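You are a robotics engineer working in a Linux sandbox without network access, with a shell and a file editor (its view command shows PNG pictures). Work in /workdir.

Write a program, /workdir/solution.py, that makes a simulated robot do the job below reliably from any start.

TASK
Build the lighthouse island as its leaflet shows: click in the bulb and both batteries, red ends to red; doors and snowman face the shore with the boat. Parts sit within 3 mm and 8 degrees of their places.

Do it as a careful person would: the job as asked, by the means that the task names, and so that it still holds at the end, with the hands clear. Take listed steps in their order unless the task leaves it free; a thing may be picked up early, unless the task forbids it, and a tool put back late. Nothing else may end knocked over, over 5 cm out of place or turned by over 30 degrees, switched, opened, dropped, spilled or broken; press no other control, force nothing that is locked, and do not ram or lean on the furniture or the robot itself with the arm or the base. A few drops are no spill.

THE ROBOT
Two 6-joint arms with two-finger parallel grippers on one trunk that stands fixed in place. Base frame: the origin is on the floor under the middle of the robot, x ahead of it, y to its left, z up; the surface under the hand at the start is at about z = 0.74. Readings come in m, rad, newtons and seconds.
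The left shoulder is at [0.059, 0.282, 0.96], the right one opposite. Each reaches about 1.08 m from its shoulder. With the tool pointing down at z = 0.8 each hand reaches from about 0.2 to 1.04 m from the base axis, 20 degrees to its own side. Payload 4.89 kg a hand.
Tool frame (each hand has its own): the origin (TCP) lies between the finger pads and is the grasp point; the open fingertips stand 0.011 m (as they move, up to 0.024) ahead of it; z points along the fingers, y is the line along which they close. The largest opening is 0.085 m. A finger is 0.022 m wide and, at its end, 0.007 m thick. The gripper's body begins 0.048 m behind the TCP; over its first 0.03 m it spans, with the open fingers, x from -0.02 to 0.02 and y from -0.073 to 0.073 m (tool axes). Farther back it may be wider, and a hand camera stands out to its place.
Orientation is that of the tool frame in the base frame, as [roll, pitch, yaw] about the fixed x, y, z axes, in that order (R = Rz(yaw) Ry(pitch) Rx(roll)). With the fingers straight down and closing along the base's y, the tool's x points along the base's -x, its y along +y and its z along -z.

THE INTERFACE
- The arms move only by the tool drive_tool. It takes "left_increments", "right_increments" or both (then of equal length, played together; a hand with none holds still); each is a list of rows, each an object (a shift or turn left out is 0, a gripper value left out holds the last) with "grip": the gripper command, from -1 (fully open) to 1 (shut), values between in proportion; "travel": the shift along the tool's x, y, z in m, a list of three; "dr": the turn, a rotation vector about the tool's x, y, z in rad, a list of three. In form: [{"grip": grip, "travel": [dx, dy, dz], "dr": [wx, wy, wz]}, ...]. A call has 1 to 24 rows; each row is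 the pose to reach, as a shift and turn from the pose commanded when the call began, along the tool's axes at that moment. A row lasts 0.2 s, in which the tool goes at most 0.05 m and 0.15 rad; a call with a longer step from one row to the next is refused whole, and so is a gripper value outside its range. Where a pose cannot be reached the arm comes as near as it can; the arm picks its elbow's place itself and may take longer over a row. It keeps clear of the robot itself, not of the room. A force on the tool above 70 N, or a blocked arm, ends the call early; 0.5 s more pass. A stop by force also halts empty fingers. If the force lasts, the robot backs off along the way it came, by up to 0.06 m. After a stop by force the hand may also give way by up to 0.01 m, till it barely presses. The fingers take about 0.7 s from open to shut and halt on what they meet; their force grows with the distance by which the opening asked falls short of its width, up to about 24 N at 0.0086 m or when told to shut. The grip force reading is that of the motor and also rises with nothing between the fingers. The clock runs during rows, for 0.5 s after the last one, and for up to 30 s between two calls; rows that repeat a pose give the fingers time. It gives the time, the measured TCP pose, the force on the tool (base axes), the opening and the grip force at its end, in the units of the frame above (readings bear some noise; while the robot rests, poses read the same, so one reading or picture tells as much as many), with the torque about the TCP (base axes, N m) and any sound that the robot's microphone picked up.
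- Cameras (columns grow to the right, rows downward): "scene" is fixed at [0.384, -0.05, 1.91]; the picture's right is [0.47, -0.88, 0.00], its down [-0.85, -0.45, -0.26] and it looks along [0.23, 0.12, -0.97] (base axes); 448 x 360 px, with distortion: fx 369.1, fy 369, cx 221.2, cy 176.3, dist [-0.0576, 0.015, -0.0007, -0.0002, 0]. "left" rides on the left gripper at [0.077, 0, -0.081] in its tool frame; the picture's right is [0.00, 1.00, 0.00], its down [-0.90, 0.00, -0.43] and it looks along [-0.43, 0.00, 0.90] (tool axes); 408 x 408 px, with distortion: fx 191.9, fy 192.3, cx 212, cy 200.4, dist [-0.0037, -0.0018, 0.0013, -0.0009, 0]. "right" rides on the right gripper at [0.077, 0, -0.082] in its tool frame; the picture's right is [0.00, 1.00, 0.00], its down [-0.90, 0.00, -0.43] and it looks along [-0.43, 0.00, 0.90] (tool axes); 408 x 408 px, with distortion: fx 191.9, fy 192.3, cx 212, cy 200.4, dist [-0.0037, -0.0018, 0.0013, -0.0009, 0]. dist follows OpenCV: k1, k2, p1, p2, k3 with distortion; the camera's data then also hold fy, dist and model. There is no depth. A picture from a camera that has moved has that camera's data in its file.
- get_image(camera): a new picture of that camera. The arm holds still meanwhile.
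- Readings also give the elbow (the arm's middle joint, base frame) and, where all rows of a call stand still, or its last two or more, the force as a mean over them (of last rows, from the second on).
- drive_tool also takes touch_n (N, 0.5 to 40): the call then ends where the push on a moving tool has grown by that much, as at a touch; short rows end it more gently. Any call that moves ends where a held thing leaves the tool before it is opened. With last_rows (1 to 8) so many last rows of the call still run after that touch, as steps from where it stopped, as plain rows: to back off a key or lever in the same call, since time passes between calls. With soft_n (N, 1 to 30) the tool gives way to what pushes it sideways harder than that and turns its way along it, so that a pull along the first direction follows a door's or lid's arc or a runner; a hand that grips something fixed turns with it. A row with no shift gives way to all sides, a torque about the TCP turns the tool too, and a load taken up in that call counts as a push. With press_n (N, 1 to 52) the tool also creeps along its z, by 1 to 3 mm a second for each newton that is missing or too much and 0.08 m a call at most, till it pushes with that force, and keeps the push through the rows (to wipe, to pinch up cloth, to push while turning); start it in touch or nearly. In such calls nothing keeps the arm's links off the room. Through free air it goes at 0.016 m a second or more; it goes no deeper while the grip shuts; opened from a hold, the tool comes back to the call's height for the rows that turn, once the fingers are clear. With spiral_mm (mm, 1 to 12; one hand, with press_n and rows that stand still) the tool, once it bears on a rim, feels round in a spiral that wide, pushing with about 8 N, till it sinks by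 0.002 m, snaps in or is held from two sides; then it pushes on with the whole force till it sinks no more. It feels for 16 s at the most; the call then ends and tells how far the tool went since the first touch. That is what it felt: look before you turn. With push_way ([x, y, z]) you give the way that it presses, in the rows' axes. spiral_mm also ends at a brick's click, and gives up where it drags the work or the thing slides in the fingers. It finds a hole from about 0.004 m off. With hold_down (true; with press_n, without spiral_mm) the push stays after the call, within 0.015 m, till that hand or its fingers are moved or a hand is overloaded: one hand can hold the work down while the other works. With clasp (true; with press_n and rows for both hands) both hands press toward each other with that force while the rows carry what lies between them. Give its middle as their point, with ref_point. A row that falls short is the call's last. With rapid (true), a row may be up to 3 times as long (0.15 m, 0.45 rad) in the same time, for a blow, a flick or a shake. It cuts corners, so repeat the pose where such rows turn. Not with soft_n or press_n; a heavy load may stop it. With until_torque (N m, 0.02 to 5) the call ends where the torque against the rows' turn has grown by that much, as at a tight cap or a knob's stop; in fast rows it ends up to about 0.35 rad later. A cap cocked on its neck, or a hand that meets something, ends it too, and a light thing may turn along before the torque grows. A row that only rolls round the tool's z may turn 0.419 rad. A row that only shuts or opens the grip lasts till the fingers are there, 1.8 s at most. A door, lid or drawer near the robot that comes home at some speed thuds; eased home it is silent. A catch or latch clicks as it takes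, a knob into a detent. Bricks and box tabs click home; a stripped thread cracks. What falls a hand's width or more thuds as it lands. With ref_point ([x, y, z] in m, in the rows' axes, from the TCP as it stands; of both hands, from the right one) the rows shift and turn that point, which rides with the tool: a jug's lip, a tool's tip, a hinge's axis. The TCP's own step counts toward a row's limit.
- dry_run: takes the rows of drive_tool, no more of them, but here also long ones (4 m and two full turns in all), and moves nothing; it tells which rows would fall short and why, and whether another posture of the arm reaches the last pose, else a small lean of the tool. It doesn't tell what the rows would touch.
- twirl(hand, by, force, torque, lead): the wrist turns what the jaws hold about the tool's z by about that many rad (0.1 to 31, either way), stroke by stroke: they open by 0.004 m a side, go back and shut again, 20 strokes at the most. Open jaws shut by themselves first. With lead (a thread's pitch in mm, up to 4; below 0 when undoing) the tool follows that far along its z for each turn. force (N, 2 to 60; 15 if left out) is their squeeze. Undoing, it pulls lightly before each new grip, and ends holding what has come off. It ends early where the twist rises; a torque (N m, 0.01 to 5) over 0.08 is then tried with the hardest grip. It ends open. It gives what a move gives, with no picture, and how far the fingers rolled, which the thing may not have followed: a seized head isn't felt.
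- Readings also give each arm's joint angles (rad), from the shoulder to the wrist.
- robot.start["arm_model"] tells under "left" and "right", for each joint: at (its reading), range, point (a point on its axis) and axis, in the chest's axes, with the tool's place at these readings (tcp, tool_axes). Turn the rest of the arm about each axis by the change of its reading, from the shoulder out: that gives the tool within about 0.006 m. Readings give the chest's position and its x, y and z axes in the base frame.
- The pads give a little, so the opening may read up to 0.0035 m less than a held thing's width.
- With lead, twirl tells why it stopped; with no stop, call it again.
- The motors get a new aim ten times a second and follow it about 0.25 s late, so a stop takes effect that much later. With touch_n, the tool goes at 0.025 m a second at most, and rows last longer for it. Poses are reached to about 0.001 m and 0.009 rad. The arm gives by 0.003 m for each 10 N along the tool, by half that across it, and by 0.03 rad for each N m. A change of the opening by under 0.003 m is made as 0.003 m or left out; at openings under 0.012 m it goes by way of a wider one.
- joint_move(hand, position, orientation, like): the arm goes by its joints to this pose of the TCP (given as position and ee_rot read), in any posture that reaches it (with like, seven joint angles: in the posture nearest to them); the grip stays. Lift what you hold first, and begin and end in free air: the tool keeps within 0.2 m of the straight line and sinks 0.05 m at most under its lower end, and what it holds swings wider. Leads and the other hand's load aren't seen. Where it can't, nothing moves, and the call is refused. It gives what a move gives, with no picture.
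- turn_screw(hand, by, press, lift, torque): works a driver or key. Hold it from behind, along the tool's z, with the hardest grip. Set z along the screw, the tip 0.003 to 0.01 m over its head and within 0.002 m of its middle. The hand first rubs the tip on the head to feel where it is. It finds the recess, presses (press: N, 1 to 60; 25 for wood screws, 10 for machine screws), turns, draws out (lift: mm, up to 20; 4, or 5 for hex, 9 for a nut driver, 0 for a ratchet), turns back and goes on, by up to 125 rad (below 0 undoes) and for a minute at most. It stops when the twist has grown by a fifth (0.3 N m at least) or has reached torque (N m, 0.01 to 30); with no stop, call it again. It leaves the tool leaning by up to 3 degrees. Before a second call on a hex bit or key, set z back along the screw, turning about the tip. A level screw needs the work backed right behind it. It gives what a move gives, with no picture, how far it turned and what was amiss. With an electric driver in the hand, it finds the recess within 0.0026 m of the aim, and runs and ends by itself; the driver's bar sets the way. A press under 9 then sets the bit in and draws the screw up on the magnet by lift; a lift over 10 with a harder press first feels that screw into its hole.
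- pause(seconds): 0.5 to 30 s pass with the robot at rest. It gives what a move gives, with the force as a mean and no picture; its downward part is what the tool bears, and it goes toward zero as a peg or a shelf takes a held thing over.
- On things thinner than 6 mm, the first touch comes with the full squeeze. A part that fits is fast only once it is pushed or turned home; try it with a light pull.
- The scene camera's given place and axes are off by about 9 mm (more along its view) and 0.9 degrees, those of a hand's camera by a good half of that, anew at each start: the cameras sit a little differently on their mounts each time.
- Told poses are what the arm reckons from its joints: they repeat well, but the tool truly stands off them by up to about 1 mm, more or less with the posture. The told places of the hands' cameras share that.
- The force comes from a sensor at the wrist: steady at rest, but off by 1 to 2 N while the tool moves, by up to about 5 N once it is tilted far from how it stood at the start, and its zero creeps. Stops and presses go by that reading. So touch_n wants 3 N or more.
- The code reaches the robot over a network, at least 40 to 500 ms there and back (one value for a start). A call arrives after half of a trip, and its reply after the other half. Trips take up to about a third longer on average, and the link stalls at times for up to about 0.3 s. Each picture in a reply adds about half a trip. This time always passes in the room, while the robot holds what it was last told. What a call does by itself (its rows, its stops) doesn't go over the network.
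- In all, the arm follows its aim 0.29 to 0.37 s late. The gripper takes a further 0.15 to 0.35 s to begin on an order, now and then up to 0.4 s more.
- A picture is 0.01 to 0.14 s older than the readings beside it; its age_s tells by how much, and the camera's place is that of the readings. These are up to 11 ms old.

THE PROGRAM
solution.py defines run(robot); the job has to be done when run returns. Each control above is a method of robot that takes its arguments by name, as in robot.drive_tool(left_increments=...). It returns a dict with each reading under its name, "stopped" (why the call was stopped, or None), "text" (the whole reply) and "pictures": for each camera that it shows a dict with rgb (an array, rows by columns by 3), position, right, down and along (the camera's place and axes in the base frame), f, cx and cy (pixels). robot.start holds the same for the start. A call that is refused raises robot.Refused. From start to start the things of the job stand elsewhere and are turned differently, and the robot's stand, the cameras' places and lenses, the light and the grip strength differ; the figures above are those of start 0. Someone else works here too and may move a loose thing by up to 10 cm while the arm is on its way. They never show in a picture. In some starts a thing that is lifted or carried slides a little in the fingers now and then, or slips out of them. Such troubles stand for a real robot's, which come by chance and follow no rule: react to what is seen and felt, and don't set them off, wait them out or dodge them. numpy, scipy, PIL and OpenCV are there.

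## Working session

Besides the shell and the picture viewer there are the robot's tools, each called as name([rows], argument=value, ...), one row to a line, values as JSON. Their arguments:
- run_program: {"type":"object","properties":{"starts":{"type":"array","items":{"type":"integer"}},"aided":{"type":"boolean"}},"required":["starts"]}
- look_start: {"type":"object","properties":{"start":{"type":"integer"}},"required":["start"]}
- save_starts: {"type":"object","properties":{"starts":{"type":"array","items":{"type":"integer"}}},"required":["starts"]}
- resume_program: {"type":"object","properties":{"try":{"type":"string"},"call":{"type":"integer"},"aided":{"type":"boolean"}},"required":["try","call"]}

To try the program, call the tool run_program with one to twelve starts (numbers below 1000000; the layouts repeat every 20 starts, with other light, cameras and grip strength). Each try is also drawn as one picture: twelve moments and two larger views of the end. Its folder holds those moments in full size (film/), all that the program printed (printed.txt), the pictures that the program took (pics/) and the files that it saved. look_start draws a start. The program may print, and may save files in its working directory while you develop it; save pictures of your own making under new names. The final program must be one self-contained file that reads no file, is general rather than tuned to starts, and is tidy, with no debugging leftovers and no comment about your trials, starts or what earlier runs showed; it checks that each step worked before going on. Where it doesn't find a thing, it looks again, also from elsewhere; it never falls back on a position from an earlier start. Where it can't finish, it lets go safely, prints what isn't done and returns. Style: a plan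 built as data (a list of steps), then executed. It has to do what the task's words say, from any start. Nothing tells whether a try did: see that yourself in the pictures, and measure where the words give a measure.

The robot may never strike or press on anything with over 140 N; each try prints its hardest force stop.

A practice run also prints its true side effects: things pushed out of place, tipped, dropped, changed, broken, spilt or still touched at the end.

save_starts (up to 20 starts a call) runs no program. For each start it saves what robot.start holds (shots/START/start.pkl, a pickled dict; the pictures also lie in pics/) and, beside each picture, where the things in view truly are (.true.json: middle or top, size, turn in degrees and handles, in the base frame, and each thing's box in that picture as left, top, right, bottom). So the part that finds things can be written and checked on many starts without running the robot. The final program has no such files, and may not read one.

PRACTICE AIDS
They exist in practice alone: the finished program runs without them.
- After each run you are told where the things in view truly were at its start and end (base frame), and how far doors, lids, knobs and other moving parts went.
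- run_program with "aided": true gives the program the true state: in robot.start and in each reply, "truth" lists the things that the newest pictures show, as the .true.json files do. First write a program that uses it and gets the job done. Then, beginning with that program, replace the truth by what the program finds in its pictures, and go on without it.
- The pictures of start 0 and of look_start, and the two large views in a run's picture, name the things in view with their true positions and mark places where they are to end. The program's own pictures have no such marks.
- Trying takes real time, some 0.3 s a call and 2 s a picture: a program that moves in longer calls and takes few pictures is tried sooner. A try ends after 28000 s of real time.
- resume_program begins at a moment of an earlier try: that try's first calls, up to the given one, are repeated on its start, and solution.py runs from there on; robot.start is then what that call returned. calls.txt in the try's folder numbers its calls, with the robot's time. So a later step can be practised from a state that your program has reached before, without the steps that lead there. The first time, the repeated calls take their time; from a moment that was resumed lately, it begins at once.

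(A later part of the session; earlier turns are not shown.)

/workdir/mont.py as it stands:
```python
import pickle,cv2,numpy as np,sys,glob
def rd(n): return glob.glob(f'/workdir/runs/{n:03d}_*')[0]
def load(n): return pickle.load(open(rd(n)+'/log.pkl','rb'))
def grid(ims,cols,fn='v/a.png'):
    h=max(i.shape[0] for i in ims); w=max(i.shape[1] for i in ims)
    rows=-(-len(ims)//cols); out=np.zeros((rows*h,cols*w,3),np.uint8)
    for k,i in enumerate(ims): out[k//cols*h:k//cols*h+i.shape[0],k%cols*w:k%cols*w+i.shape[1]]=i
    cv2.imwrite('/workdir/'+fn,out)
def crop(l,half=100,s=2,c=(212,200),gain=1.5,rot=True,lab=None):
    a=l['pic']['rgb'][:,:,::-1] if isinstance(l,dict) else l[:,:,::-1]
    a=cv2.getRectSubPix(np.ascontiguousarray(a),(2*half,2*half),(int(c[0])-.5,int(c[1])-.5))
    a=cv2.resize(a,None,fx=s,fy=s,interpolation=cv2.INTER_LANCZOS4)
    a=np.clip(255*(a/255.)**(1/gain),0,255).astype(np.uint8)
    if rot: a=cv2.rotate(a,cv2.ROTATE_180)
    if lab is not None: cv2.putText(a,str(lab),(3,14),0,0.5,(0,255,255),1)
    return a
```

run_program(starts=[240,241,243,244,248,249,252,255], aided=true)

```text
start 240: the program ran to its end; ended at 1282 s after 625 calls; force stops 0; side effects: none; picture: runs/036_start240/film.png
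truly, at the start (base frame, m): island base middle [0.647, 0.071, 0.761], turned 45.0 degrees; widest tower ring middle [0.582, 0.404, 0.756], turned 0.0 degrees; wide tower ring middle [0.955, 0.421, 0.756], turned -16.0 degrees; medium tower ring middle [0.667, 0.463, 0.756], turned -157.0 degrees; narrow tower ring middle [0.507, 0.321, 0.756], turned -52.0 degrees; narrowest tower ring middle [0.85, 0.214, 0.756], turned 121.0 degrees; lighthouse gallery middle [0.763, 0.364, 0.75], turned 132.0 degrees; lantern pane middle [0.928, 0.318, 0.758], turned -45.0 degrees; lantern dome middle [0.843, 0.402, 0.757], turned 102.0 degrees; keeper cottage middle [0.64, -0.185, 0.759], turned 161.0 degrees; cottage roof middle [0.745, -0.168, 0.762], turned -97.0 degrees; palm trunk middle [0.919, -0.242, 0.776], turned 135.0 degrees; palm crown middle [0.659, -0.3, 0.754], turned -154.0 degrees; palm trunk middle [0.784, -0.371, 0.776], turned 171.0 degrees; palm crown middle [0.717, -0.404, 0.754], turned 94.0 degrees; little rowboat middle [0.867, -0.117, 0.753], turned 84.0 degrees
truly, at the end (base frame, m): island base middle [0.647, 0.071, 0.761], turned 45.0 degrees; widest tower ring middle [0.575, 0.024, 0.78], turned 44.0 degrees; wide tower ring middle [0.575, 0.024, 0.806], turned -63.0 degrees; medium tower ring middle [0.575, 0.024, 0.832], turned 171.0 degrees; narrow tower ring middle [0.575, 0.024, 0.858], turned -99.0 degrees; narrowest tower ring middle [0.575, 0.024, 0.884], turned 72.0 degrees; lighthouse gallery middle [0.575, 0.025, 0.904], turned 101.0 degrees; lantern pane middle [0.575, 0.024, 0.924], turned -77.0 degrees; lantern dome middle [0.575, 0.024, 0.952], turned 72.0 degrees; keeper cottage middle [0.643, 0.107, 0.783], turned 45.0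 degrees; cottage roof middle [0.644, 0.107, 0.817], turned -135.0 degrees; palm trunk middle [0.697, 0.172, 0.8], turned 165.0 degrees; palm crown middle [0.697, 0.17, 0.842], turned -109.0 degrees; palm trunk middle [0.745, 0.115, 0.801], turned -155.0 degrees; palm crown middle [0.746, 0.113, 0.843], turned -59.0 degrees; little rowboat middle [0.681, 0.04, 0.777], turned 45.0 degrees
The lighthouse island is built.
VERDICT back battery unseen; front battery unseen; snowman unseen

start 241: the program ran to its end; ended at 1028 s after 497 calls; force stops 0; side effects: none; picture: runs/036_start241/film.png
truly, at the start (base frame, m): island base middle [0.522, 0.067, 0.761], turned 0.0 degrees; widest tower ring middle [0.558, 0.236, 0.756], turned 66.0 degrees; wide tower ring middle [0.738, 0.128, 0.756], turned -121.0 degrees; medium tower ring middle [0.876, 0.251, 0.756], turned 36.0 degrees; narrow tower ring middle [0.698, 0.235, 0.756], turned 157.0 degrees; narrowest tower ring middle [0.788, 0.337, 0.756], turned -3.0 degrees; lighthouse gallery middle [0.532, 0.325, 0.75], turned 7.0 degrees; lantern pane middle [0.614, 0.334, 0.758], turned 180.0 degrees; lantern dome middle [0.777, 0.267, 0.757], turned -85.0 degrees; keeper cottage middle [0.524, -0.387, 0.759], turned 170.0 degrees; cottage roof middle [0.854, -0.376, 0.762], turned 97.0 degrees; palm trunk middle [0.626, -0.165, 0.776], turned 110.0 degrees; palm crown middle [0.457, -0.22, 0.754], turned 125.0 degrees; palm trunk middle [0.492, -0.12, 0.776], turned 96.0 degrees; palm crown middle [0.583, -0.233, 0.754], turned 92.0 degrees; little rowboat middle [0.766, -0.266, 0.753], turned -6.0 degrees
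truly, at the end (base frame, m): island base middle [0.522, 0.067, 0.761], turned 0.0 degrees; widest tower ring middle [0.436, 0.084, 0.78], turned 0.0 degrees; wide tower ring middle [0.436, 0.084, 0.806], turned -133.0 degrees; medium tower ring middle [0.436, 0.083, 0.832], turned 35.0 degrees; narrow tower ring middle [0.436, 0.083, 0.858], turned 131.0 degrees; narrowest tower ring middle [0.435, 0.083, 0.884], turned -48.0 degrees; lighthouse gallery middle [0.435, 0.083, 0.904], turned -4.0 degrees; lantern pane middle [0.614, 0.334, 0.758], turned 180.0 degrees; lantern dome middle [0.777, 0.267, 0.757], turned -85.0 degrees; keeper cottage middle [0.544, 0.095, 0.783], turned 0.0 degrees; cottage roof middle [0.544, 0.094, 0.817], turned -180.0 degrees; palm trunk middle [0.626, -0.165, 0.776], turned 110.0 degrees; palm crown middle [0.457, -0.22, 0.754], turned 125.0 degrees; palm trunk middle [0.492, -0.12, 0.776], turned 96.0 degrees; palm crown middle [0.583, -0.233, 0.754], turned 92.0 degrees; little rowboat middle [0.766, -0.266, 0.753], turned -6.0 degrees
Not done: bulb, pane, dome, back palm trunk, front palm trunk, back palm crown, front palm crown, snowman, boat
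VERDICT back battery unseen; front battery unseen; narrowest ring [-2.  -2.  -0.5] yaw 0 tilt 0; gallery [-2.  -2.  -0.5] yaw 0 tilt 0; bulb unseen; pane unseen; dome unseen; back palm trunk unseen; front palm trunk unseen; back palm crown unseen; front palm crown unseen; snowman unseen; boat unseen

start 243: the program ran to its end; ended at 1396 s after 554 calls; force stops 0; side effects: lh dome on the floor; picture: runs/036_start243/film.png
truly, at the start (base frame, m): island base middle [0.675, 0.01, 0.761], turned -90.0 degrees; widest tower ring middle [0.781, 0.391, 0.756], turned 85.0 degrees; wide tower ring middle [0.678, 0.319, 0.756], turned 15.0 degrees; medium tower ring middle [0.392, 0.296, 0.756], turned -147.0 degrees; narrow tower ring middle [0.409, 0.114, 0.756], turned -148.0 degrees; narrowest tower ring middle [0.924, 0.321, 0.756], turned -163.0 degrees; lighthouse gallery middle [0.811, 0.256, 0.75], turned 153.0 degrees; lantern pane middle [0.538, 0.101, 0.758], turned -170.0 degrees; lantern dome middle [0.67, 0.236, 0.757], turned 166.0 degrees; keeper cottage middle [0.853, -0.387, 0.759], turned 53.0 degrees; cottage roof middle [0.715, -0.393, 0.762], turned -113.0 degrees; palm trunk middle [0.538, -0.129, 0.776], turned -103.0 degrees; palm crown middle [0.905, -0.272, 0.754], turned -115.0 degrees; palm trunk middle [0.496, -0.035, 0.776], turned 133.0 degrees; palm crown middle [0.736, -0.28, 0.754], turned -57.0 degrees; little rowboat middle [0.812, -0.116, 0.753], turned 89.0 degrees
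truly, at the end (base frame, m): island base middle [0.675, 0.01, 0.761], turned -90.0 degrees; widest tower ring middle [0.693, 0.095, 0.78], turned -92.0 degrees; wide tower ring middle [0.693, 0.095, 0.806], turned -11.0 degrees; medium tower ring middle [0.693, 0.094, 0.832], turned -162.0 degrees; narrow tower ring middle [0.693, 0.094, 0.858], turned -137.0 degrees; narrowest tower ring middle [0.694, 0.095, 0.884], turned -164.0 degrees; lighthouse gallery middle [0.694, 0.095, 0.904], turned 148.0 degrees; lantern pane middle [0.693, 0.095, 0.924], turned -172.0 degrees; lantern dome middle [0.493, 1.114, 0.017], turned 72.0 degrees; keeper cottage middle [0.703, -0.013, 0.783], turned -90.0 degrees; cottage roof middle [0.702, -0.012, 0.817], turned -90.0 degrees; palm trunk middle [0.538, -0.129, 0.776], turned -103.0 degrees; palm crown middle [0.905, -0.272, 0.754], turned -115.0 degrees; palm trunk middle [0.496, -0.035, 0.776], turned 133.0 degrees; palm crown middle [0.736, -0.28, 0.754], turned -57.0 degrees; little rowboat middle [0.812, -0.116, 0.753], turned 89.0 degrees
Not done: dome, back palm trunk, front palm trunk, back palm crown, front palm crown, snowman, boat
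VERDICT back battery unseen; front battery unseen; bulb unseen; dome unseen; back palm trunk unseen; front palm trunk unseen; back palm crown unseen; front palm crown unseen; snowman unseen; boat unseen

start 244: the program ran to its end; ended at 1422 s after 624 calls; force stops 0; side effects: none; picture: runs/036_start244/film.png
truly, at the start (base frame, m): island base middle [0.624, -0.064, 0.761], turned 16.0 degrees; widest tower ring middle [0.849, 0.262, 0.756], turned 71.0 degrees; wide tower ring middle [0.846, 0.158, 0.756], turned -57.0 degrees; medium tower ring middle [0.967, 0.282, 0.756], turned -15.0 degrees; narrow tower ring middle [0.591, 0.085, 0.756], turned -3.0 degrees; narrowest tower ring middle [0.691, 0.134, 0.756], turned 0.0 degrees; lighthouse gallery middle [0.636, 0.225, 0.75], turned 85.0 degrees; lantern pane middle [0.751, 0.246, 0.758], turned 31.0 degrees; lantern dome middle [0.833, 0.353, 0.757], turned -63.0 degrees; keeper cottage middle [0.534, -0.423, 0.759], turned 53.0 degrees; cottage roof middle [0.873, -0.191, 0.762], turned -105.0 degrees; palm trunk middle [0.664, -0.224, 0.776], turned 25.0 degrees; palm crown middle [0.679, -0.462, 0.754], turned -162.0 degrees; palm trunk middle [0.793, -0.423, 0.776], turned -180.0 degrees; palm crown middle [0.951, -0.381, 0.754], turned 95.0 degrees; little rowboat middle [0.734, -0.343, 0.753], turned -58.0 degrees
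truly, at the end (base frame, m): island base middle [0.624, -0.064, 0.761], turned 16.0 degrees; widest tower ring middle [0.538, -0.071, 0.78], turned 18.0 degrees; wide tower ring middle [0.538, -0.071, 0.806], turned -86.0 degrees; medium tower ring middle [0.538, -0.07, 0.832], turned -59.0 degrees; narrow tower ring middle [0.538, -0.07, 0.858], turned 14.0 degrees; narrowest tower ring middle [0.537, -0.07, 0.884], turned -14.0 degrees; lighthouse gallery middle [0.537, -0.07, 0.904], turned 53.0 degrees; lantern pane middle [0.537, -0.069, 0.924], turned 1.0 degrees; lantern dome middle [0.537, -0.07, 0.952], turned -110.0 degrees; keeper cottage middle [0.638, -0.031, 0.783], turned 16.0 degrees; cottage roof middle [0.638, -0.032, 0.817], turned -164.0 degrees; palm trunk middle [0.717, 0.0, 0.8], turned -135.0 degrees; palm crown middle [0.715, -0.001, 0.842], turned -138.0 degrees; palm trunk middle [0.731, -0.073, 0.801], turned -148.0 degrees; palm crown middle [0.75, -0.049, 0.776], turned 149.0 degrees; little rowboat middle [0.734, -0.343, 0.753], turned -58.0 degrees
Not done: front palm crown, snowman, boat
VERDICT back battery unseen; front battery unseen; bulb unseen; front palm crown unseen; snowman unseen; boat unseen

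start 248: the program ran to its end; ended at 1110 s after 585 calls; force stops 0; side effects: none; picture: runs/036_start248/film.png
truly, at the start (base frame, m): island base middle [0.575, -0.04, 0.761], turned -90.0 degrees; widest tower ring middle [0.461, 0.192, 0.756], turned -83.0 degrees; wide tower ring middle [0.69, 0.152, 0.756], turned -116.0 degrees; medium tower ring middle [0.887, 0.252, 0.756], turned 6.0 degrees; narrow tower ring middle [0.537, 0.172, 0.756], turned -179.0 degrees; narrowest tower ring middle [0.812, 0.266, 0.756], turned 69.0 degrees; lighthouse gallery middle [0.631, 0.319, 0.75], turned -23.0 degrees; lantern pane middle [0.381, 0.233, 0.758], turned 43.0 degrees; lantern dome middle [0.331, -0.032, 0.757], turned -97.0 degrees; keeper cottage middle [0.377, -0.308, 0.759], turned -97.0 degrees; cottage roof middle [0.39, -0.516, 0.762], turned -19.0 degrees; palm trunk middle [0.451, -0.321, 0.776], turned -85.0 degrees; palm crown middle [0.822, -0.373, 0.754], turned 153.0 degrees; palm trunk middle [0.389, -0.189, 0.776], turned -126.0 degrees; palm crown middle [0.703, -0.364, 0.754], turned -151.0 degrees; little rowboat middle [0.43, -0.042, 0.753], turned 11.0 degrees
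truly, at the end (base frame, m): island base middle [0.575, -0.04, 0.761], turned -90.0 degrees; widest tower ring middle [0.594, 0.045, 0.78], turned -89.0 degrees; wide tower ring middle [0.593, 0.045, 0.806], turned -116.0 degrees; medium tower ring middle [0.593, 0.044, 0.832], turned -24.0 degrees; narrow tower ring middle [0.593, 0.044, 0.858], turned 137.0 degrees; lighthouse gallery middle [0.593, 0.044, 0.904], turned -52.0 degrees; lantern pane middle [0.593, 0.044, 0.924], turned 30.0 degrees; lantern dome middle [0.593, 0.044, 0.952], turned -82.0 degrees; keeper cottage middle [0.603, -0.062, 0.783], turned -90.0 degrees; cottage roof middle [0.602, -0.062, 0.817], turned 90.0 degrees; palm trunk middle [0.537, -0.14, 0.801], turned -70.0 degrees; palm crown middle [0.536, -0.139, 0.842], turned 167.0 degrees; palm trunk middle [0.611, -0.146, 0.8], turned -110.0 degrees; palm crown middle [0.61, -0.147, 0.842], turned -141.0 degrees; little rowboat middle [0.529, -0.041, 0.777], turned -90.0 degrees; sand snowman middle [0.529, 0.04, 0.79], turned -90.0 degrees
The lighthouse island is built.
VERDICT bulb unseen

start 249: the program ran to its end; ended at 1633 s after 616 calls; force stops 0; side effects: none; picture: runs/036_start249/film.png
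truly, at the start (base frame, m): island base middle [0.733, 0.021, 0.761], turned -88.0 degrees; widest tower ring middle [0.545, 0.327, 0.756], turned -123.0 degrees; wide tower ring middle [0.779, 0.325, 0.756], turned 166.0 degrees; medium tower ring middle [0.758, 0.423, 0.756], turned 10.0 degrees; narrow tower ring middle [0.572, 0.124, 0.756], turned -178.0 degrees; narrowest tower ring middle [0.438, 0.35, 0.756], turned -121.0 degrees; lighthouse gallery middle [0.843, 0.428, 0.75], turned 136.0 degrees; lantern pane middle [0.666, 0.369, 0.758], turned -44.0 degrees; lantern dome middle [0.555, 0.413, 0.757], turned -136.0 degrees; keeper cottage middle [0.479, -0.262, 0.759], turned 143.0 degrees; cottage roof middle [0.645, -0.402, 0.762], turned 126.0 degrees; palm trunk middle [0.888, -0.289, 0.776], turned -31.0 degrees; palm crown middle [0.846, -0.176, 0.754], turned 38.0 degrees; palm trunk middle [0.594, 0.021, 0.776], turned 81.0 degrees; palm crown middle [0.597, -0.127, 0.754], turned 135.0 degrees; little rowboat middle [0.937, -0.201, 0.753], turned 114.0 degrees
truly, at the end (base frame, m): island base middle [0.733, 0.021, 0.761], turned -88.0 degrees; widest tower ring middle [0.748, 0.107, 0.78], turned -89.0 degrees; wide tower ring middle [0.748, 0.107, 0.806], turned 154.0 degrees; medium tower ring middle [0.837, 0.172, 0.756], turned -95.0 degrees; narrow tower ring middle [0.859, 0.203, 0.761], turned 127.0 degrees; narrowest tower ring middle [0.873, 0.232, 0.763], turned -121.0 degrees; lighthouse gallery middle [0.882, 0.25, 0.767], turned 153.0 degrees; lantern pane middle [0.926, 0.242, 0.756], turned 179.0 degrees; lantern dome middle [0.555, 0.413, 0.757], turned -136.0 degrees; keeper cottage middle [0.761, 0.0, 0.783],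 turned -88.0 degrees; cottage roof middle [0.761, -0.001, 0.817], turned 92.0 degrees; palm trunk middle [0.888, -0.289, 0.776], turned -31.0 degrees; palm crown middle [0.846, -0.176, 0.754], turned 38.0 degrees; palm trunk middle [0.594, 0.021, 0.776], turned 81.0 degrees; palm crown middle [0.597, -0.127, 0.754], turned 135.0 degrees; little rowboat middle [0.937, -0.201, 0.753], turned 114.0 degrees
Not done: pane, dome, back palm trunk, front palm trunk, back palm crown, front palm crown, snowman, boat
VERDICT back battery unseen; front battery unseen; bulb unseen; pane [ 1.5 -1.1  3. ] yaw 0 tilt 11; dome unseen; back palm trunk unseen; front palm trunk unseen; back palm crown unseen; front palm crown unseen; snowman unseen; boat unseen

start 252: the program ran to its end; ended at 1046 s after 504 calls; force stops 0; side effects: none; picture: runs/036_start252/film.png
truly, at the start (base frame, m): island base middle [0.68, 0.023, 0.761], turned -82.0 degrees; widest tower ring middle [0.504, 0.079, 0.756], turned 132.0 degrees; wide tower ring middle [0.783, 0.327, 0.756], turned 33.0 degrees; medium tower ring middle [0.929, 0.388, 0.756], turned 101.0 degrees; narrow tower ring middle [0.626, 0.216, 0.756], turned -70.0 degrees; narrowest tower ring middle [0.901, 0.285, 0.756], turned -108.0 degrees; lighthouse gallery middle [0.519, 0.191, 0.75], turned 15.0 degrees; lantern pane middle [0.724, 0.219, 0.758], turned -162.0 degrees; lantern dome middle [0.84, 0.159, 0.757], turned -148.0 degrees; keeper cottage middle [0.46, -0.286, 0.759], turned 93.0 degrees; cottage roof middle [0.709, -0.21, 0.762], turned -128.0 degrees; palm trunk middle [0.499, -0.18, 0.776], turned 60.0 degrees; palm crown middle [0.632, -0.402, 0.754], turned 159.0 degrees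; palm trunk middle [0.561, -0.309, 0.776], turned 32.0 degrees; palm crown middle [0.847, -0.334, 0.754], turned 108.0 degrees; little rowboat middle [0.792, -0.178, 0.753], turned 89.0 degrees
truly, at the end (base frame, m): island base middle [0.68, 0.023, 0.761], turned -82.0 degrees; widest tower ring middle [0.686, 0.11, 0.78], turned -82.0 degrees; wide tower ring middle [0.687, 0.11, 0.806], turned 75.0 degrees; medium tower ring middle [0.687, 0.11, 0.832], turned 78.0 degrees; narrow tower ring middle [0.687, 0.11, 0.858], turned -77.0 degrees; narrowest tower ring middle [0.687, 0.11, 0.884], turned -116.0 degrees; lighthouse gallery middle [0.58, -0.608, 0.757], turned 92.0 degrees; lantern pane middle [0.68, 0.201, 0.758], turned -177.0 degrees; lantern dome middle [0.84, 0.159, 0.757], turned -148.0 degrees; keeper cottage middle [0.711, 0.005, 0.783], turned -82.0 degrees; cottage roof middle [0.711, 0.005, 0.817], turned -82.0 degrees; palm trunk middle [0.499, -0.18, 0.776], turned 60.0 degrees; palm crown middle [0.632, -0.402, 0.754], turned 159.0 degrees; palm trunk middle [0.561, -0.309, 0.776], turned 32.0 degrees; palm crown middle [0.847, -0.334, 0.754], turned 108.0 degrees; little rowboat middle [0.792, -0.178, 0.753], turned 89.0 degrees
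Not done: gallery, bulb, pane, dome, back palm trunk, front palm trunk, back palm crown, front palm crown, snowman, boat
VERDICT back battery unseen; front battery unseen; gallery unseen; bulb unseen; pane unseen; dome unseen; back palm trunk unseen; front palm trunk unseen; back palm crown unseen; front palm crown unseen; snowman unseen; boat unseen

start 255: the program ran to its end; ended at 1122 s after 368 calls; force stops 0; side effects: none; picture: runs/036_start255/film.png
truly, at the start (base frame, m): island base middle [0.603, -0.027, 0.761], turned -4.0 degrees; widest tower ring middle [0.441, 0.28, 0.756], turned -6.0 degrees; wide tower ring middle [0.735, 0.192, 0.756], turned -109.0 degrees; medium tower ring middle [0.644, 0.288, 0.756], turned 44.0 degrees; narrow tower ring middle [0.726, 0.33, 0.756], turned -120.0 degrees; narrowest tower ring middle [0.832, 0.38, 0.756], turned 172.0 degrees; lighthouse gallery middle [0.585, 0.196, 0.75], turned -26.0 degrees; lantern pane middle [0.82, 0.208, 0.758], turned 92.0 degrees; lantern dome middle [0.696, 0.11, 0.757], turned -2.0 degrees; keeper cottage middle [0.583, -0.325, 0.759], turned -178.0 degrees; cottage roof middle [0.796, -0.238, 0.762], turned 4.0 degrees; palm trunk middle [0.545, -0.149, 0.776], turned 163.0 degrees; palm crown middle [0.77, -0.423, 0.754], turned -95.0 degrees; palm trunk middle [0.788, -0.112, 0.776], turned 162.0 degrees; palm crown middle [0.7, -0.193, 0.754], turned 103.0 degrees; little rowboat middle [0.718, -0.331, 0.753], turned -9.0 degrees
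truly, at the end (base frame, m): island base middle [0.603, -0.027, 0.761], turned -4.0 degrees; widest tower ring middle [0.519, -0.003, 0.78], turned -4.0 degrees; wide tower ring middle [0.518, -0.003, 0.806], turned -125.0 degrees; medium tower ring middle [0.518, -0.002, 0.832], turned 11.0 degrees; narrow tower ring middle [0.57, -0.043, 0.78], turned -147.0 degrees; narrowest tower ring middle [0.832, 0.38, 0.756], turned 172.0 degrees; lighthouse gallery middle [0.585, 0.196, 0.75], turned -26.0 degrees; lantern pane middle [0.82, 0.208, 0.758], turned 92.0 degrees; lantern dome middle [0.696, 0.11, 0.757], turned -2.0 degrees; keeper cottage middle [0.627, 0.0, 0.783], turned -4.0 degrees; cottage roof middle [0.627, 0.001, 0.817], turned -4.0 degrees; palm trunk middle [0.545, -0.149, 0.776], turned 163.0 degrees; palm crown middle [0.77, -0.423, 0.754], turned -95.0 degrees; palm trunk middle [0.788, -0.112, 0.776], turned 162.0 degrees; palm crown middle [0.7, -0.193, 0.754], turned 103.0 degrees; little rowboat middle [0.718, -0.331, 0.753], turned -9.0 degrees
Not done: narrow ring, narrowest ring, gallery, bulb, pane, dome, back palm trunk, front palm trunk, back palm crown, front palm crown, snowman, boat
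VERDICT back battery unseen; front battery unseen; narrow ring unseen; narrowest ring unseen; gallery unseen; bulb unseen; pane unseen; dome unseen; back palm trunk unseen; front palm trunk unseen; back palm crown unseen; front palm crown unseen; snowman unseen; boat unseen
```

```bash
cd /workdir; for s in 241 255; do echo "=== $s"; grep -n "DROP\|TROUBLE\|PRINT\|study\|restage\|put down" runs/036_start$s/trace.txt | cut -c1-170 | tail -45; done
```

```text
=== 241
365:PRINT bulb: the bulb cannot be got at
366:TROUBLE the bulb cannot be got at
371:study bulb 3 0 [0.43 0.07 0.91] 0. 0.61
373:PRINT bulb: the bulb cannot be got at
374:TROUBLE the bulb cannot be got at
379:study bulb 3 0 [0.43 0.07 0.91] 0. 0.62
381:PRINT bulb: the bulb cannot be got at
382:TROUBLE the bulb cannot be got at
387:study bulb 3 0 [0.43 0.07 0.91] 13.91 0.7
389:restage bulb left 9.54 [0.49 0.27]
393:PRINT bulb: the fingers missed the bulb
394:TROUBLE the fingers missed the bulb
399:study bulb 3 0 [0.43 0.1  0.91] 9.41 0.72
401:restage bulb left 9.15 [0.49 0.27]
405:PRINT bulb: the fingers missed the bulb
406:TROUBLE the fingers missed the bulb
411:study bulb 3 0 [0.44 0.1  0.91] 23.59 0.68
413:PRINT bulb: the bulb cannot be got at
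414:TROUBLE the bulb cannot be got at
419:study bulb 3 0 [0.45 0.1  0.91] 29.21 0.66
421:PRINT bulb: the bulb cannot be got at
422:TROUBLE the bulb cannot be got at
427:study bulb 3 0 [0.44 0.1  0.91] 26.72 0.67
429:restage bulb right 15.96 [0.45 0.27]
433:PRINT bulb: the fingers missed the bulb
434:TROUBLE the fingers missed the bulb
439:study bulb 3 0 [0.42 0.09 0.91] 27.96 0.63
441:PRINT bulb: the bulb cannot be got at
442:TROUBLE the bulb cannot be got at
447:study bulb 3 0 [0.42 0.1  0.91] 22.75 0.67
449:PRINT bulb: the bulb cannot be got at
450:TROUBLE the bulb cannot be got at
455:study bulb 3 0 [0.42 0.1  0.91] 25.11 0.64
457:PRINT bulb: the bulb cannot be got at
458:TROUBLE the bulb cannot be got at
463:study bulb 3 0 [0.42 0.1  0.91] 24.99 0.66
465:PRINT bulb: the bulb cannot be got at
466:TROUBLE the bulb cannot be got at
471:study bulb 3 0 [0.42 0.09 0.91] 28.14 0.64
473:PRINT bulb: the bulb cannot be got at
474:TROUBLE the bulb cannot be got at
479:study bulb 3 0 [0.42 0.09 0.91] 25.73 0.68
481:PRINT bulb: the bulb cannot be got at
482:TROUBLE the bulb cannot be got at
483:PRINT Not done: bulb, pane, dome, back palm trunk, front palm trunk, back palm crown, front palm crown, snowman, boat
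=== 255
259:PRINT narrow ring: the narrow ring cannot be got at
260:TROUBLE the narrow ring cannot be got at
265:study narrow ring 3 2 [ 0.57 -0.04  0.76] 0. 0.48
267:PRINT narrow ring: the narrow ring cannot be got at
268:TROUBLE the narrow ring cannot be got at
273:study narrow ring 3 2 [ 0.57 -0.04  0.76] 0. 0.49
275:PRINT narrow ring: the narrow ring cannot be got at
276:TROUBLE the narrow ring cannot be got at
281:study narrow ring 3 2 [ 0.57 -0.04  0.76] 0. 0.49
283:PRINT narrow ring: the narrow ring cannot be got at
284:TROUBLE the narrow ring cannot be got at
289:study narrow ring 3 2 [ 0.57 -0.04  0.76] 0. 0.5
291:PRINT narrow ring: the narrow ring cannot be got at
292:TROUBLE the narrow ring cannot be got at
297:study narrow ring 3 2 [ 0.57 -0.04  0.76] 0. 0.5
299:PRINT narrow ring: the narrow ring cannot be got at
300:TROUBLE the narrow ring cannot be got at
305:study narrow ring 3 2 [ 0.57 -0.04  0.76] 0. 0.49
307:PRINT narrow ring: the narrow ring cannot be got at
308:TROUBLE the narrow ring cannot be got at
313:study narrow ring 3 2 [ 0.57 -0.04  0.76] 0. 0.51
315:PRINT narrow ring: the narrow ring cannot be got at
316:TROUBLE the narrow ring cannot be got at
321:study narrow ring 3 2 [ 0.57 -0.04  0.76] 0. 0.48
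323:PRINT narrow ring: the narrow ring cannot be got at
324:TROUBLE the narrow ring cannot be got at
329:study narrow ring 3 2 [ 0.57 -0.04  0.76] 0. 0.47
331:PRINT narrow ring: the narrow ring cannot be got at
332:TROUBLE the narrow ring cannot be got at
337:study narrow ring 3 2 [ 0.57 -0.04  0.76] 0. 0.49
339:PRINT narrow ring: the narrow ring cannot be got at
340:TROUBLE the narrow ring cannot be got at
345:study narrow ring 3 2 [ 0.57 -0.04  0.76] 0. 0.49
347:PRINT narrow ring: the narrow ring cannot be got at
348:TROUBLE the narrow ring cannot be got at
353:study narrow ring 3 2 [ 0.57 -0.04  0.76] 0. 0.48
355:PRINT narrow ring: the narrow ring cannot be got at
356:TROUBLE the narrow ring cannot be got at
361:study narrow ring 3 2 [ 0.57 -0.04  0.76] 0. 0.48
363:PRINT narrow ring: the narrow ring cannot be got at
364:TROUBLE the narrow ring cannot be got at
369:study narrow ring 3 2 [ 0.57 -0.04  0.76] 0. 0.48
371:PRINT narrow ring: the narrow ring cannot be got at
372:TROUBLE the narrow ring cannot be got at
373:PRINT Not done: narrow ring, narrowest ring, gallery, bulb, pane, dome, back palm trunk, front palm trunk, back palm crown, front palm crown, snowman, boat
```

```bash
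cd /workdir && for s in 244 249 252; do echo "=== $s"; grep -n "DROP\|TROUBLE\|PRINT\|study\|restage\|put down" runs/036_start$s/trace.txt | cut -c1-170 | tail -32; done
```

```text
=== 244
542:TROUBLE the palm crown cannot be got at
547:study palm crown 3 1 [ 0.74 -0.06  0.76] 0. 0.5
549:PRINT front palm crown: the palm crown cannot be got at
550:TROUBLE the palm crown cannot be got at
555:study palm crown 3 1 [ 0.75 -0.06  0.76] 0. 0.49
557:PRINT front palm crown: the palm crown cannot be got at
558:TROUBLE the palm crown cannot be got at
563:study palm crown 3 1 [ 0.75 -0.06  0.76] 0. 0.49
565:PRINT front palm crown: the palm crown cannot be got at
566:TROUBLE the palm crown cannot be got at
571:study palm crown 3 1 [ 0.75 -0.06  0.76] 0. 0.49
573:PRINT front palm crown: the palm crown cannot be got at
574:TROUBLE the palm crown cannot be got at
579:study palm crown 3 1 [ 0.75 -0.06  0.76] 2.21 0.56
581:PRINT front palm crown: the palm crown cannot be got at
582:TROUBLE the palm crown cannot be got at
587:study palm crown 3 1 [ 0.75 -0.06  0.76] 0. 0.48
589:PRINT front palm crown: the palm crown cannot be got at
590:TROUBLE the palm crown cannot be got at
595:study palm crown 3 1 [ 0.75 -0.06  0.76] 0. 0.48
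597:PRINT front palm crown: the palm crown cannot be got at
598:TROUBLE the palm crown cannot be got at
603:study palm crown 3 1 [ 0.75 -0.06  0.76] 0. 0.49
605:PRINT front palm crown: the palm crown cannot be got at
606:TROUBLE the palm crown cannot be got at
611:study palm crown 3 1 [ 0.75 -0.06  0.76] 0. 0.48
613:PRINT front palm crown: the palm crown cannot be got at
614:TROUBLE the palm crown cannot be got at
619:study palm crown 3 1 [ 0.74 -0.06  0.76] 0. 0.48
621:PRINT front palm crown: the palm crown cannot be got at
622:TROUBLE the palm crown cannot be got at
623:PRINT Not done: front palm crown, snowman, boat
=== 249
495:study pane 3 1 [0.93 0.24 0.74] 0. 0.49
497:PRINT pane: the pane cannot be got at
498:TROUBLE the pane cannot be got at
504:study pane 3 1 [0.93 0.24 0.74] 7.36 0.56
506:PRINT pane: the pane cannot be got at
507:TROUBLE the pane cannot be got at
513:study pane 3 1 [0.93 0.24 0.74] 0.53 0.52
515:PRINT pane: the pane cannot be got at
516:TROUBLE the pane cannot be got at
522:study pane 3 1 [0.93 0.24 0.74] 0.72 0.53
524:PRINT pane: the pane cannot be got at
525:TROUBLE the pane cannot be got at
531:study pane 3 1 [0.93 0.24 0.74] 1.62 0.51
533:PRINT pane: the pane cannot be got at
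534:TROUBLE the pane cannot be got at
540:study pane 3 1 [0.93 0.24 0.74] 0.77 0.46
542:PRINT pane: the pane cannot be got at
543:TROUBLE the pane cannot be got at
549:study pane 3 1 [0.93 0.24 0.74] 1.05 0.54
551:PRINT pane: the pane cannot be got at
552:TROUBLE the pane cannot be got at
558:study pane 3 1 [0.93 0.24 0.74] 0.58 0.49
560:PRINT pane: the pane cannot be got at
561:TROUBLE the pane cannot be got at
567:study pane 3 1 [0.93 0.24 0.74] 1.59 0.54
569:restage dome left 0.57 [0.53 0.25]
572:PRINT pane: the dome is not as it was seen
573:TROUBLE the dome is not as it was seen
576:restage dome left 0.78 [0.53 0.23]
579:PRINT pane: the dome is not as it was seen
580:TROUBLE the dome is not as it was seen
581:PRINT Not done: pane, dome, back palm trunk, front palm trunk, back palm crown, front palm crown, snowman, boat
=== 252
103:TROUBLE the battery slipped out of the fingers
108:study battery 3 0 [ 0.56 -0.02  0.74] 0. 0.6
144:DROP cottage [ 4.45 -9.23 16.73]
145:PRINT cottage: the cottage slipped out of the fingers
146:TROUBLE the cottage slipped out of the fingers
151:study cottage 3 0 [ 0.71 -0.    0.77] 14.05 0.53
153:restage cottage left 0.51 [ 0.51 -0.05]
163:put down cottage [ 0.51 -0.05] -0.54 10.2 [0.3 0.  1. ]
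169:study cottage 3 0 [ 0.51 -0.05  0.74] 0. 0.68
204:DROP roof [-0.32 -0.52 26.54]
205:PRINT roof: the roof slipped out of the fingers
206:TROUBLE the roof slipped out of the fingers
211:study roof 3 0 [0.71 0.01 0.8 ] 0. 0.78
262:PRINT wide ring: the wide ring slipped out of the fingers
263:TROUBLE the wide ring slipped out of the fingers
269:PRINT wide ring: the fingers met something beside the wide ring
270:TROUBLE the fingers met something beside the wide ring
277:study wide ring 3 0 [0.73 0.2  0.74] 0.24 0.61
282:PRINT wide ring: the fingers met something beside the wide ring
283:TROUBLE the fingers met something beside the wide ring
288:study wide ring 3 0 [0.73 0.2  0.74] 0. 0.6
293:PRINT wide ring: the fingers met something beside the wide ring
294:TROUBLE the fingers met something beside the wide ring
332:PRINT narrow ring: the fingers met something beside the narrow ring
333:TROUBLE the fingers met something beside the narrow ring
377:DROP gallery [-3.31 -7.48 21.39]
378:PRINT gallery: the gallery slipped out of the fingers
379:TROUBLE the gallery slipped out of the fingers
384:study gallery 3 0 [0.69 0.11 0.89] 0. 0.11
433:study gallery 3 0 [0.69 0.11 0.89] 0. 0.12
434:PRINT no gallery is to be seen
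435:PRINT Not done: gallery, bulb, pane, dome, back palm trunk, front palm trunk, back palm crown, front palm crown, snowman, boat
```

```bash
cd /workdir && grep -n "DROP pane" runs/036_start249/trace.txt; awk '/DROP pane/{f=1} f{print; c++} c>45{exit}' runs/036_start249/trace.txt | cut -c1-190; echo; grep -n "== bulb\|== pane" runs/036_start249/trace.txt; sed -n 250,285p runs/036_start252/trace.txt | cut -c1-170
```

```text
436:DROP pane [ 3.87  5.57 23.86]
DROP pane [ 3.87  5.57 23.86]
PRINT pane: the pane slipped out of the fingers
TROUBLE the pane slipped out of the fingers
    [pic 461 left]
    [pic 463 left]
    [pic 465 left]
    [pic 467 left]
study pane 3 1 [0.78 0.1  0.91] 0.75 0.23
    [pic 469 left]
    [pic 471 left]
    [pic 473 left]
    [pic 475 left]
    [pic 477 left]
    [pic 479 left]
study pane 3 1 [0.93 0.24 0.74] 0.12 0.54
thing 1 [0.93 0.24 0.74] 0.54
PRINT pane: the pane cannot be got at
TROUBLE the pane cannot be got at
    [pic 481 left]
    [pic 483 left]
    [pic 485 left]
    [pic 487 left]
    [pic 489 left]
study pane 3 1 [0.93 0.24 0.74] 0.9 0.55
thing 1 [0.93 0.24 0.74] 0.55
PRINT pane: the pane cannot be got at
TROUBLE the pane cannot be got at
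    [pic 491 left]
    [pic 493 left]
    [pic 495 left]
    [pic 497 left]
    [pic 499 left]
study pane 3 1 [0.93 0.24 0.74] 0.93 0.53
thing 1 [0.93 0.24 0.74] 0.53
PRINT pane: the pane cannot be got at
TROUBLE the pane cannot be got at
    [pic 501 left]
    [pic 503 left]
    [pic 505 left]
    [pic 507 left]
    [pic 509 left]
study pane 3 1 [0.92 0.24 0.74] 10.98 0.54
thing 1 [0.92 0.24 0.74] 0.54
PRINT pane: the pane cannot be got at
TROUBLE the pane cannot be got at
    [pic 511 left]

401:== bulb 419
423:== pane 445
    [pic 276 left]
island [ 0.16 -0.47] -0.12 0.9
check widest ring [-0.3  -0.02  0.    0.   -0.  ] 0.8
front widest ring 0.69 -1.53 0.84
== wide ring 276
thing 0 [0.78 0.33 0.74] 0.71
route left 3.91 -0. -0. 0. 14.
    [pic 278 left]
refind wide ring 0.73 [0.11 0.65] 0.
gripped wide ring 51.9 [ 0.72  0.13 -0.04] [-0.7 -0.1  0.7]
    [pic 281 left]
held [-0.1   0.31  0.  ] 0.9
PRINT wide ring: the wide ring slipped out of the fingers
TROUBLE the wide ring slipped out of the fingers
    [pic 285 left]
thing 0 [0.73 0.2  0.74] 0.7
route left 3.85 60. -0. 0. 14.
    [pic 287 left]
refind wide ring 0.56 [0.06 0.28] 0.
PRINT wide ring: the fingers met something beside the wide ring
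TROUBLE the fingers met something beside the wide ring
lag 0 [ 1.89  1.6  -0.27] [ 0.61 -0.4  -0.16]
lag 1 [ 1.89  1.6  -0.07] [ 0.49 -0.4  -0.16]
    [pic 293 left]
    [pic 295 left]
    [pic 297 left]
    [pic 299 left]
study wide ring 3 0 [0.73 0.2  0.74] 0.24 0.61
thing 0 [0.73 0.2  0.74] 0.61
route left 3.88 100.82 -0. 0. 14.
    [pic 301 left]
refind wide ring 0.6 [-0.05 -0.23] 0.
PRINT wide ring: the fingers met something beside the wide ring
TROUBLE the fingers met something beside the wide ring
    [pic 305 left]
    [pic 307 left]
```

View /workdir/runs/036_start249/film.png

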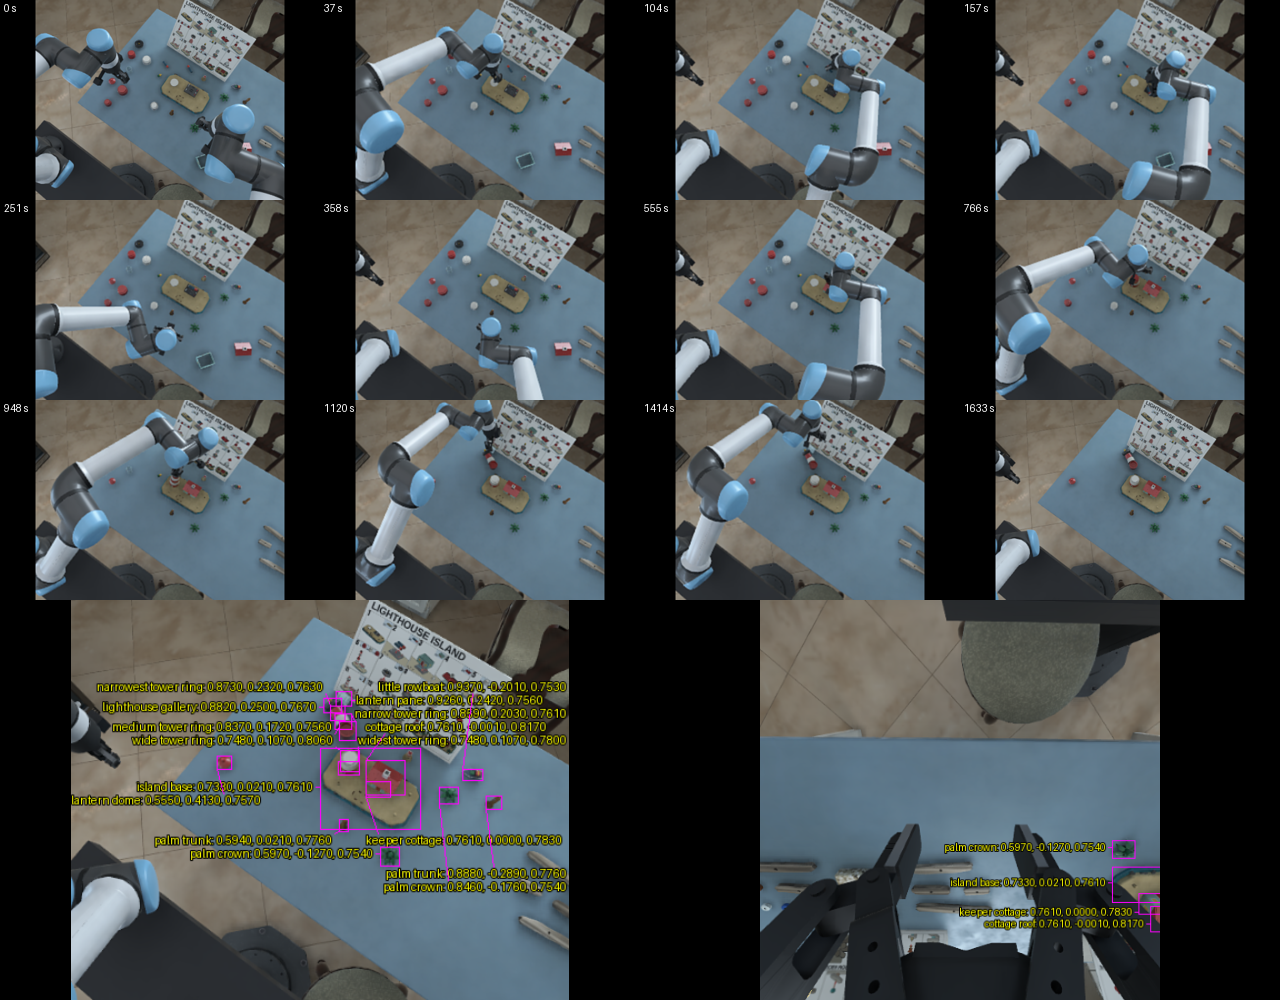

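```bash
cd /workdir && cat seg.sh; cat t89.py; python - <<'E'
from dev import *
import pickle
D=pickle.load(open('runs/036_start249/log.pkl','rb'))
L=D['log']
for i in range(452,470):
    n,k,r=L[i]
    T=r.get('truth'); 
    T=T['things'] if isinstance(T,dict) else T
    s=[(t['name'][:12],np.round(t['centre'],3).tolist(),t['tilt']) for t in (T or []) if t['name'] in('lantern pane','lighthouse gallery')]
    print(i,n,np.round(r.get('left_position',[0,0,0]),3),np.round(r.get('left_ee_rot',[0,0,0]),2),r.get('stopped'),round(r.get('left_width',0),3),s)
E
```

```text
seg () 
{ 
    sed 's/^    \[pic \([0-9]*\) \(.\).*/#\1\2/' runs/$(printf %03d $1)_start$2/trace.txt | tr -s ' ' | awk '/^#/{printf "%s ",$0;next}{print}' | awk -v a=$3 -v b=$4 '{if(match($0,/#[0-9]+[lr] [^#]*$/)){p=substr($0,RSTART+1)+0}} p>=a&&p<=b' | cut -c1-170
}
from dev import *
import sys
D=rlog(35,int(sys.argv[1])); n=int(sys.argv[2])
calls(D,n-6,n+1)
k=[k for k in D['states'] if k.startswith('@') and int(k[1:])<=n][-1]; print(k)
b=state(D,k); h=b.active; R=b.bench.relief()
print(h.name,h.aim[:3,3],yaw_of(h.aim)/DEG,lean_of(h.aim)/DEG,h.opening,h.load and h.load.thing.kind.name,[ (o.name,o.tool[:3,3]) for o in b.hands])
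for dz in (0,0.01,0.03,0.06,-0.02,-0.05): print(dz,postures(h.side,shifted(h.aim,dz*UP)[None])[:2])
print([r[h.name+'_joint angles'] for n_,k_,r in D['log'][:n+1] if h.name+'_joint angles' in r][-1])
452 get_image [0 0 0] [0 0 0] None 0 [('lighthouse g', [0.748, 0.106, 0.904], 0), ('lantern pane', [0.666, 0.369, 0.758], 0)]
453 drive_tool [0.794 0.097 0.963] [-3.14  0.    2.93] None 0.033 [('lighthouse g', [0.748, 0.106, 0.904], 0), ('lantern pane', [0.794, 0.097, 0.942], 0)]
454 get_image [0 0 0] [0 0 0] None 0 [('lighthouse g', [0.748, 0.106, 0.904], 0), ('lantern pane', [0.794, 0.098, 0.942], 0)]
455 drive_tool [0.751 0.113 0.969] [-3.14  0.    2.93] None 0.033 [('lighthouse g', [0.748, 0.106, 0.904], 0), ('lantern pane', [0.752, 0.113, 0.948], 0)]
456 drive_tool [0.751 0.113 0.969] [-3.14  0.    2.93] None 0.043 [('lighthouse g', [0.748, 0.106, 0.904], 0), ('lantern pane', [0.747, 0.105, 0.927], 11)]
457 drive_tool [0.752 0.113 1.008] [-3.14  0.    2.93] None 0.043 [('lighthouse g', [0.748, 0.106, 0.904], 0), ('lantern pane', [0.747, 0.105, 0.927], 11)]
458 drive_tool [0.752 0.113 1.009] [-3.14  0.    2.93] None 0.0 [('lighthouse g', [0.748, 0.106, 0.904], 0), ('lantern pane', [0.747, 0.105, 0.927], 11)]
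459 drive_tool [0.752 0.113 1.064] [-3.14  0.    2.93] None 0.0 [('lighthouse g', [0.748, 0.106, 0.904], 0), ('lantern pane', [0.747, 0.105, 0.927], 11)]
460 drive_tool [0.721 0.113 0.931] [-3.14 -0.   -3.14] None 0.085 [('lighthouse g', [0.748, 0.106, 0.904], 0), ('lantern pane', [0.747, 0.105, 0.927], 11)]
461 get_image [0 0 0] [0 0 0] None 0 [('lighthouse g', [0.748, 0.106, 0.904], 0), ('lantern pane', [0.747, 0.105, 0.927], 11)]
462 drive_tool [0.76  0.104 1.015] [-3.14  0.26  2.88] None 0.085 [('lighthouse g', [0.748, 0.106, 0.904], 0), ('lantern pane', [0.747, 0.105, 0.927], 11)]
463 get_image [0 0 0] [0 0 0] None 0 [('lighthouse g', [0.748, 0.106, 0.904], 0), ('lantern pane', [0.747, 0.105, 0.927], 11)]
464 drive_tool [0.761 0.111 1.015] [ 3.14  0.26 -2.88] None 0.085 [('lighthouse g', [0.748, 0.106, 0.904], 0), ('lantern pane', [0.747, 0.105, 0.927], 11)]
465 get_image [0 0 0] [0 0 0] None 0 [('lighthouse g', [0.748, 0.106, 0.904], 0), ('lantern pane', [0.747, 0.105, 0.927], 11)]
466 drive_tool [0.739 0.116 1.015] [ 3.14  0.26 -0.78] None 0.085 [('lighthouse g', [0.748, 0.106, 0.904], 0), ('lantern pane', [0.747, 0.105, 0.927], 11)]
467 get_image [0 0 0] [0 0 0] None 0 [('lighthouse g', [0.748, 0.106, 0.904], 0), ('lantern pane', [0.747, 0.105, 0.927], 11)]
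468 drive_tool [0.71  0.128 0.93 ] [-3.14  0.    2.88] None 0.085 [('lighthouse g', [0.748, 0.106, 0.904], 0), ('lantern pane', [0.747, 0.105, 0.927], 11)]
469 get_image [0 0 0] [0 0 0] None 0 [('lighthouse g', [0.748, 0.106, 0.904], 0), ('lantern pane', [0.747, 0.105, 0.927], 11)]
```

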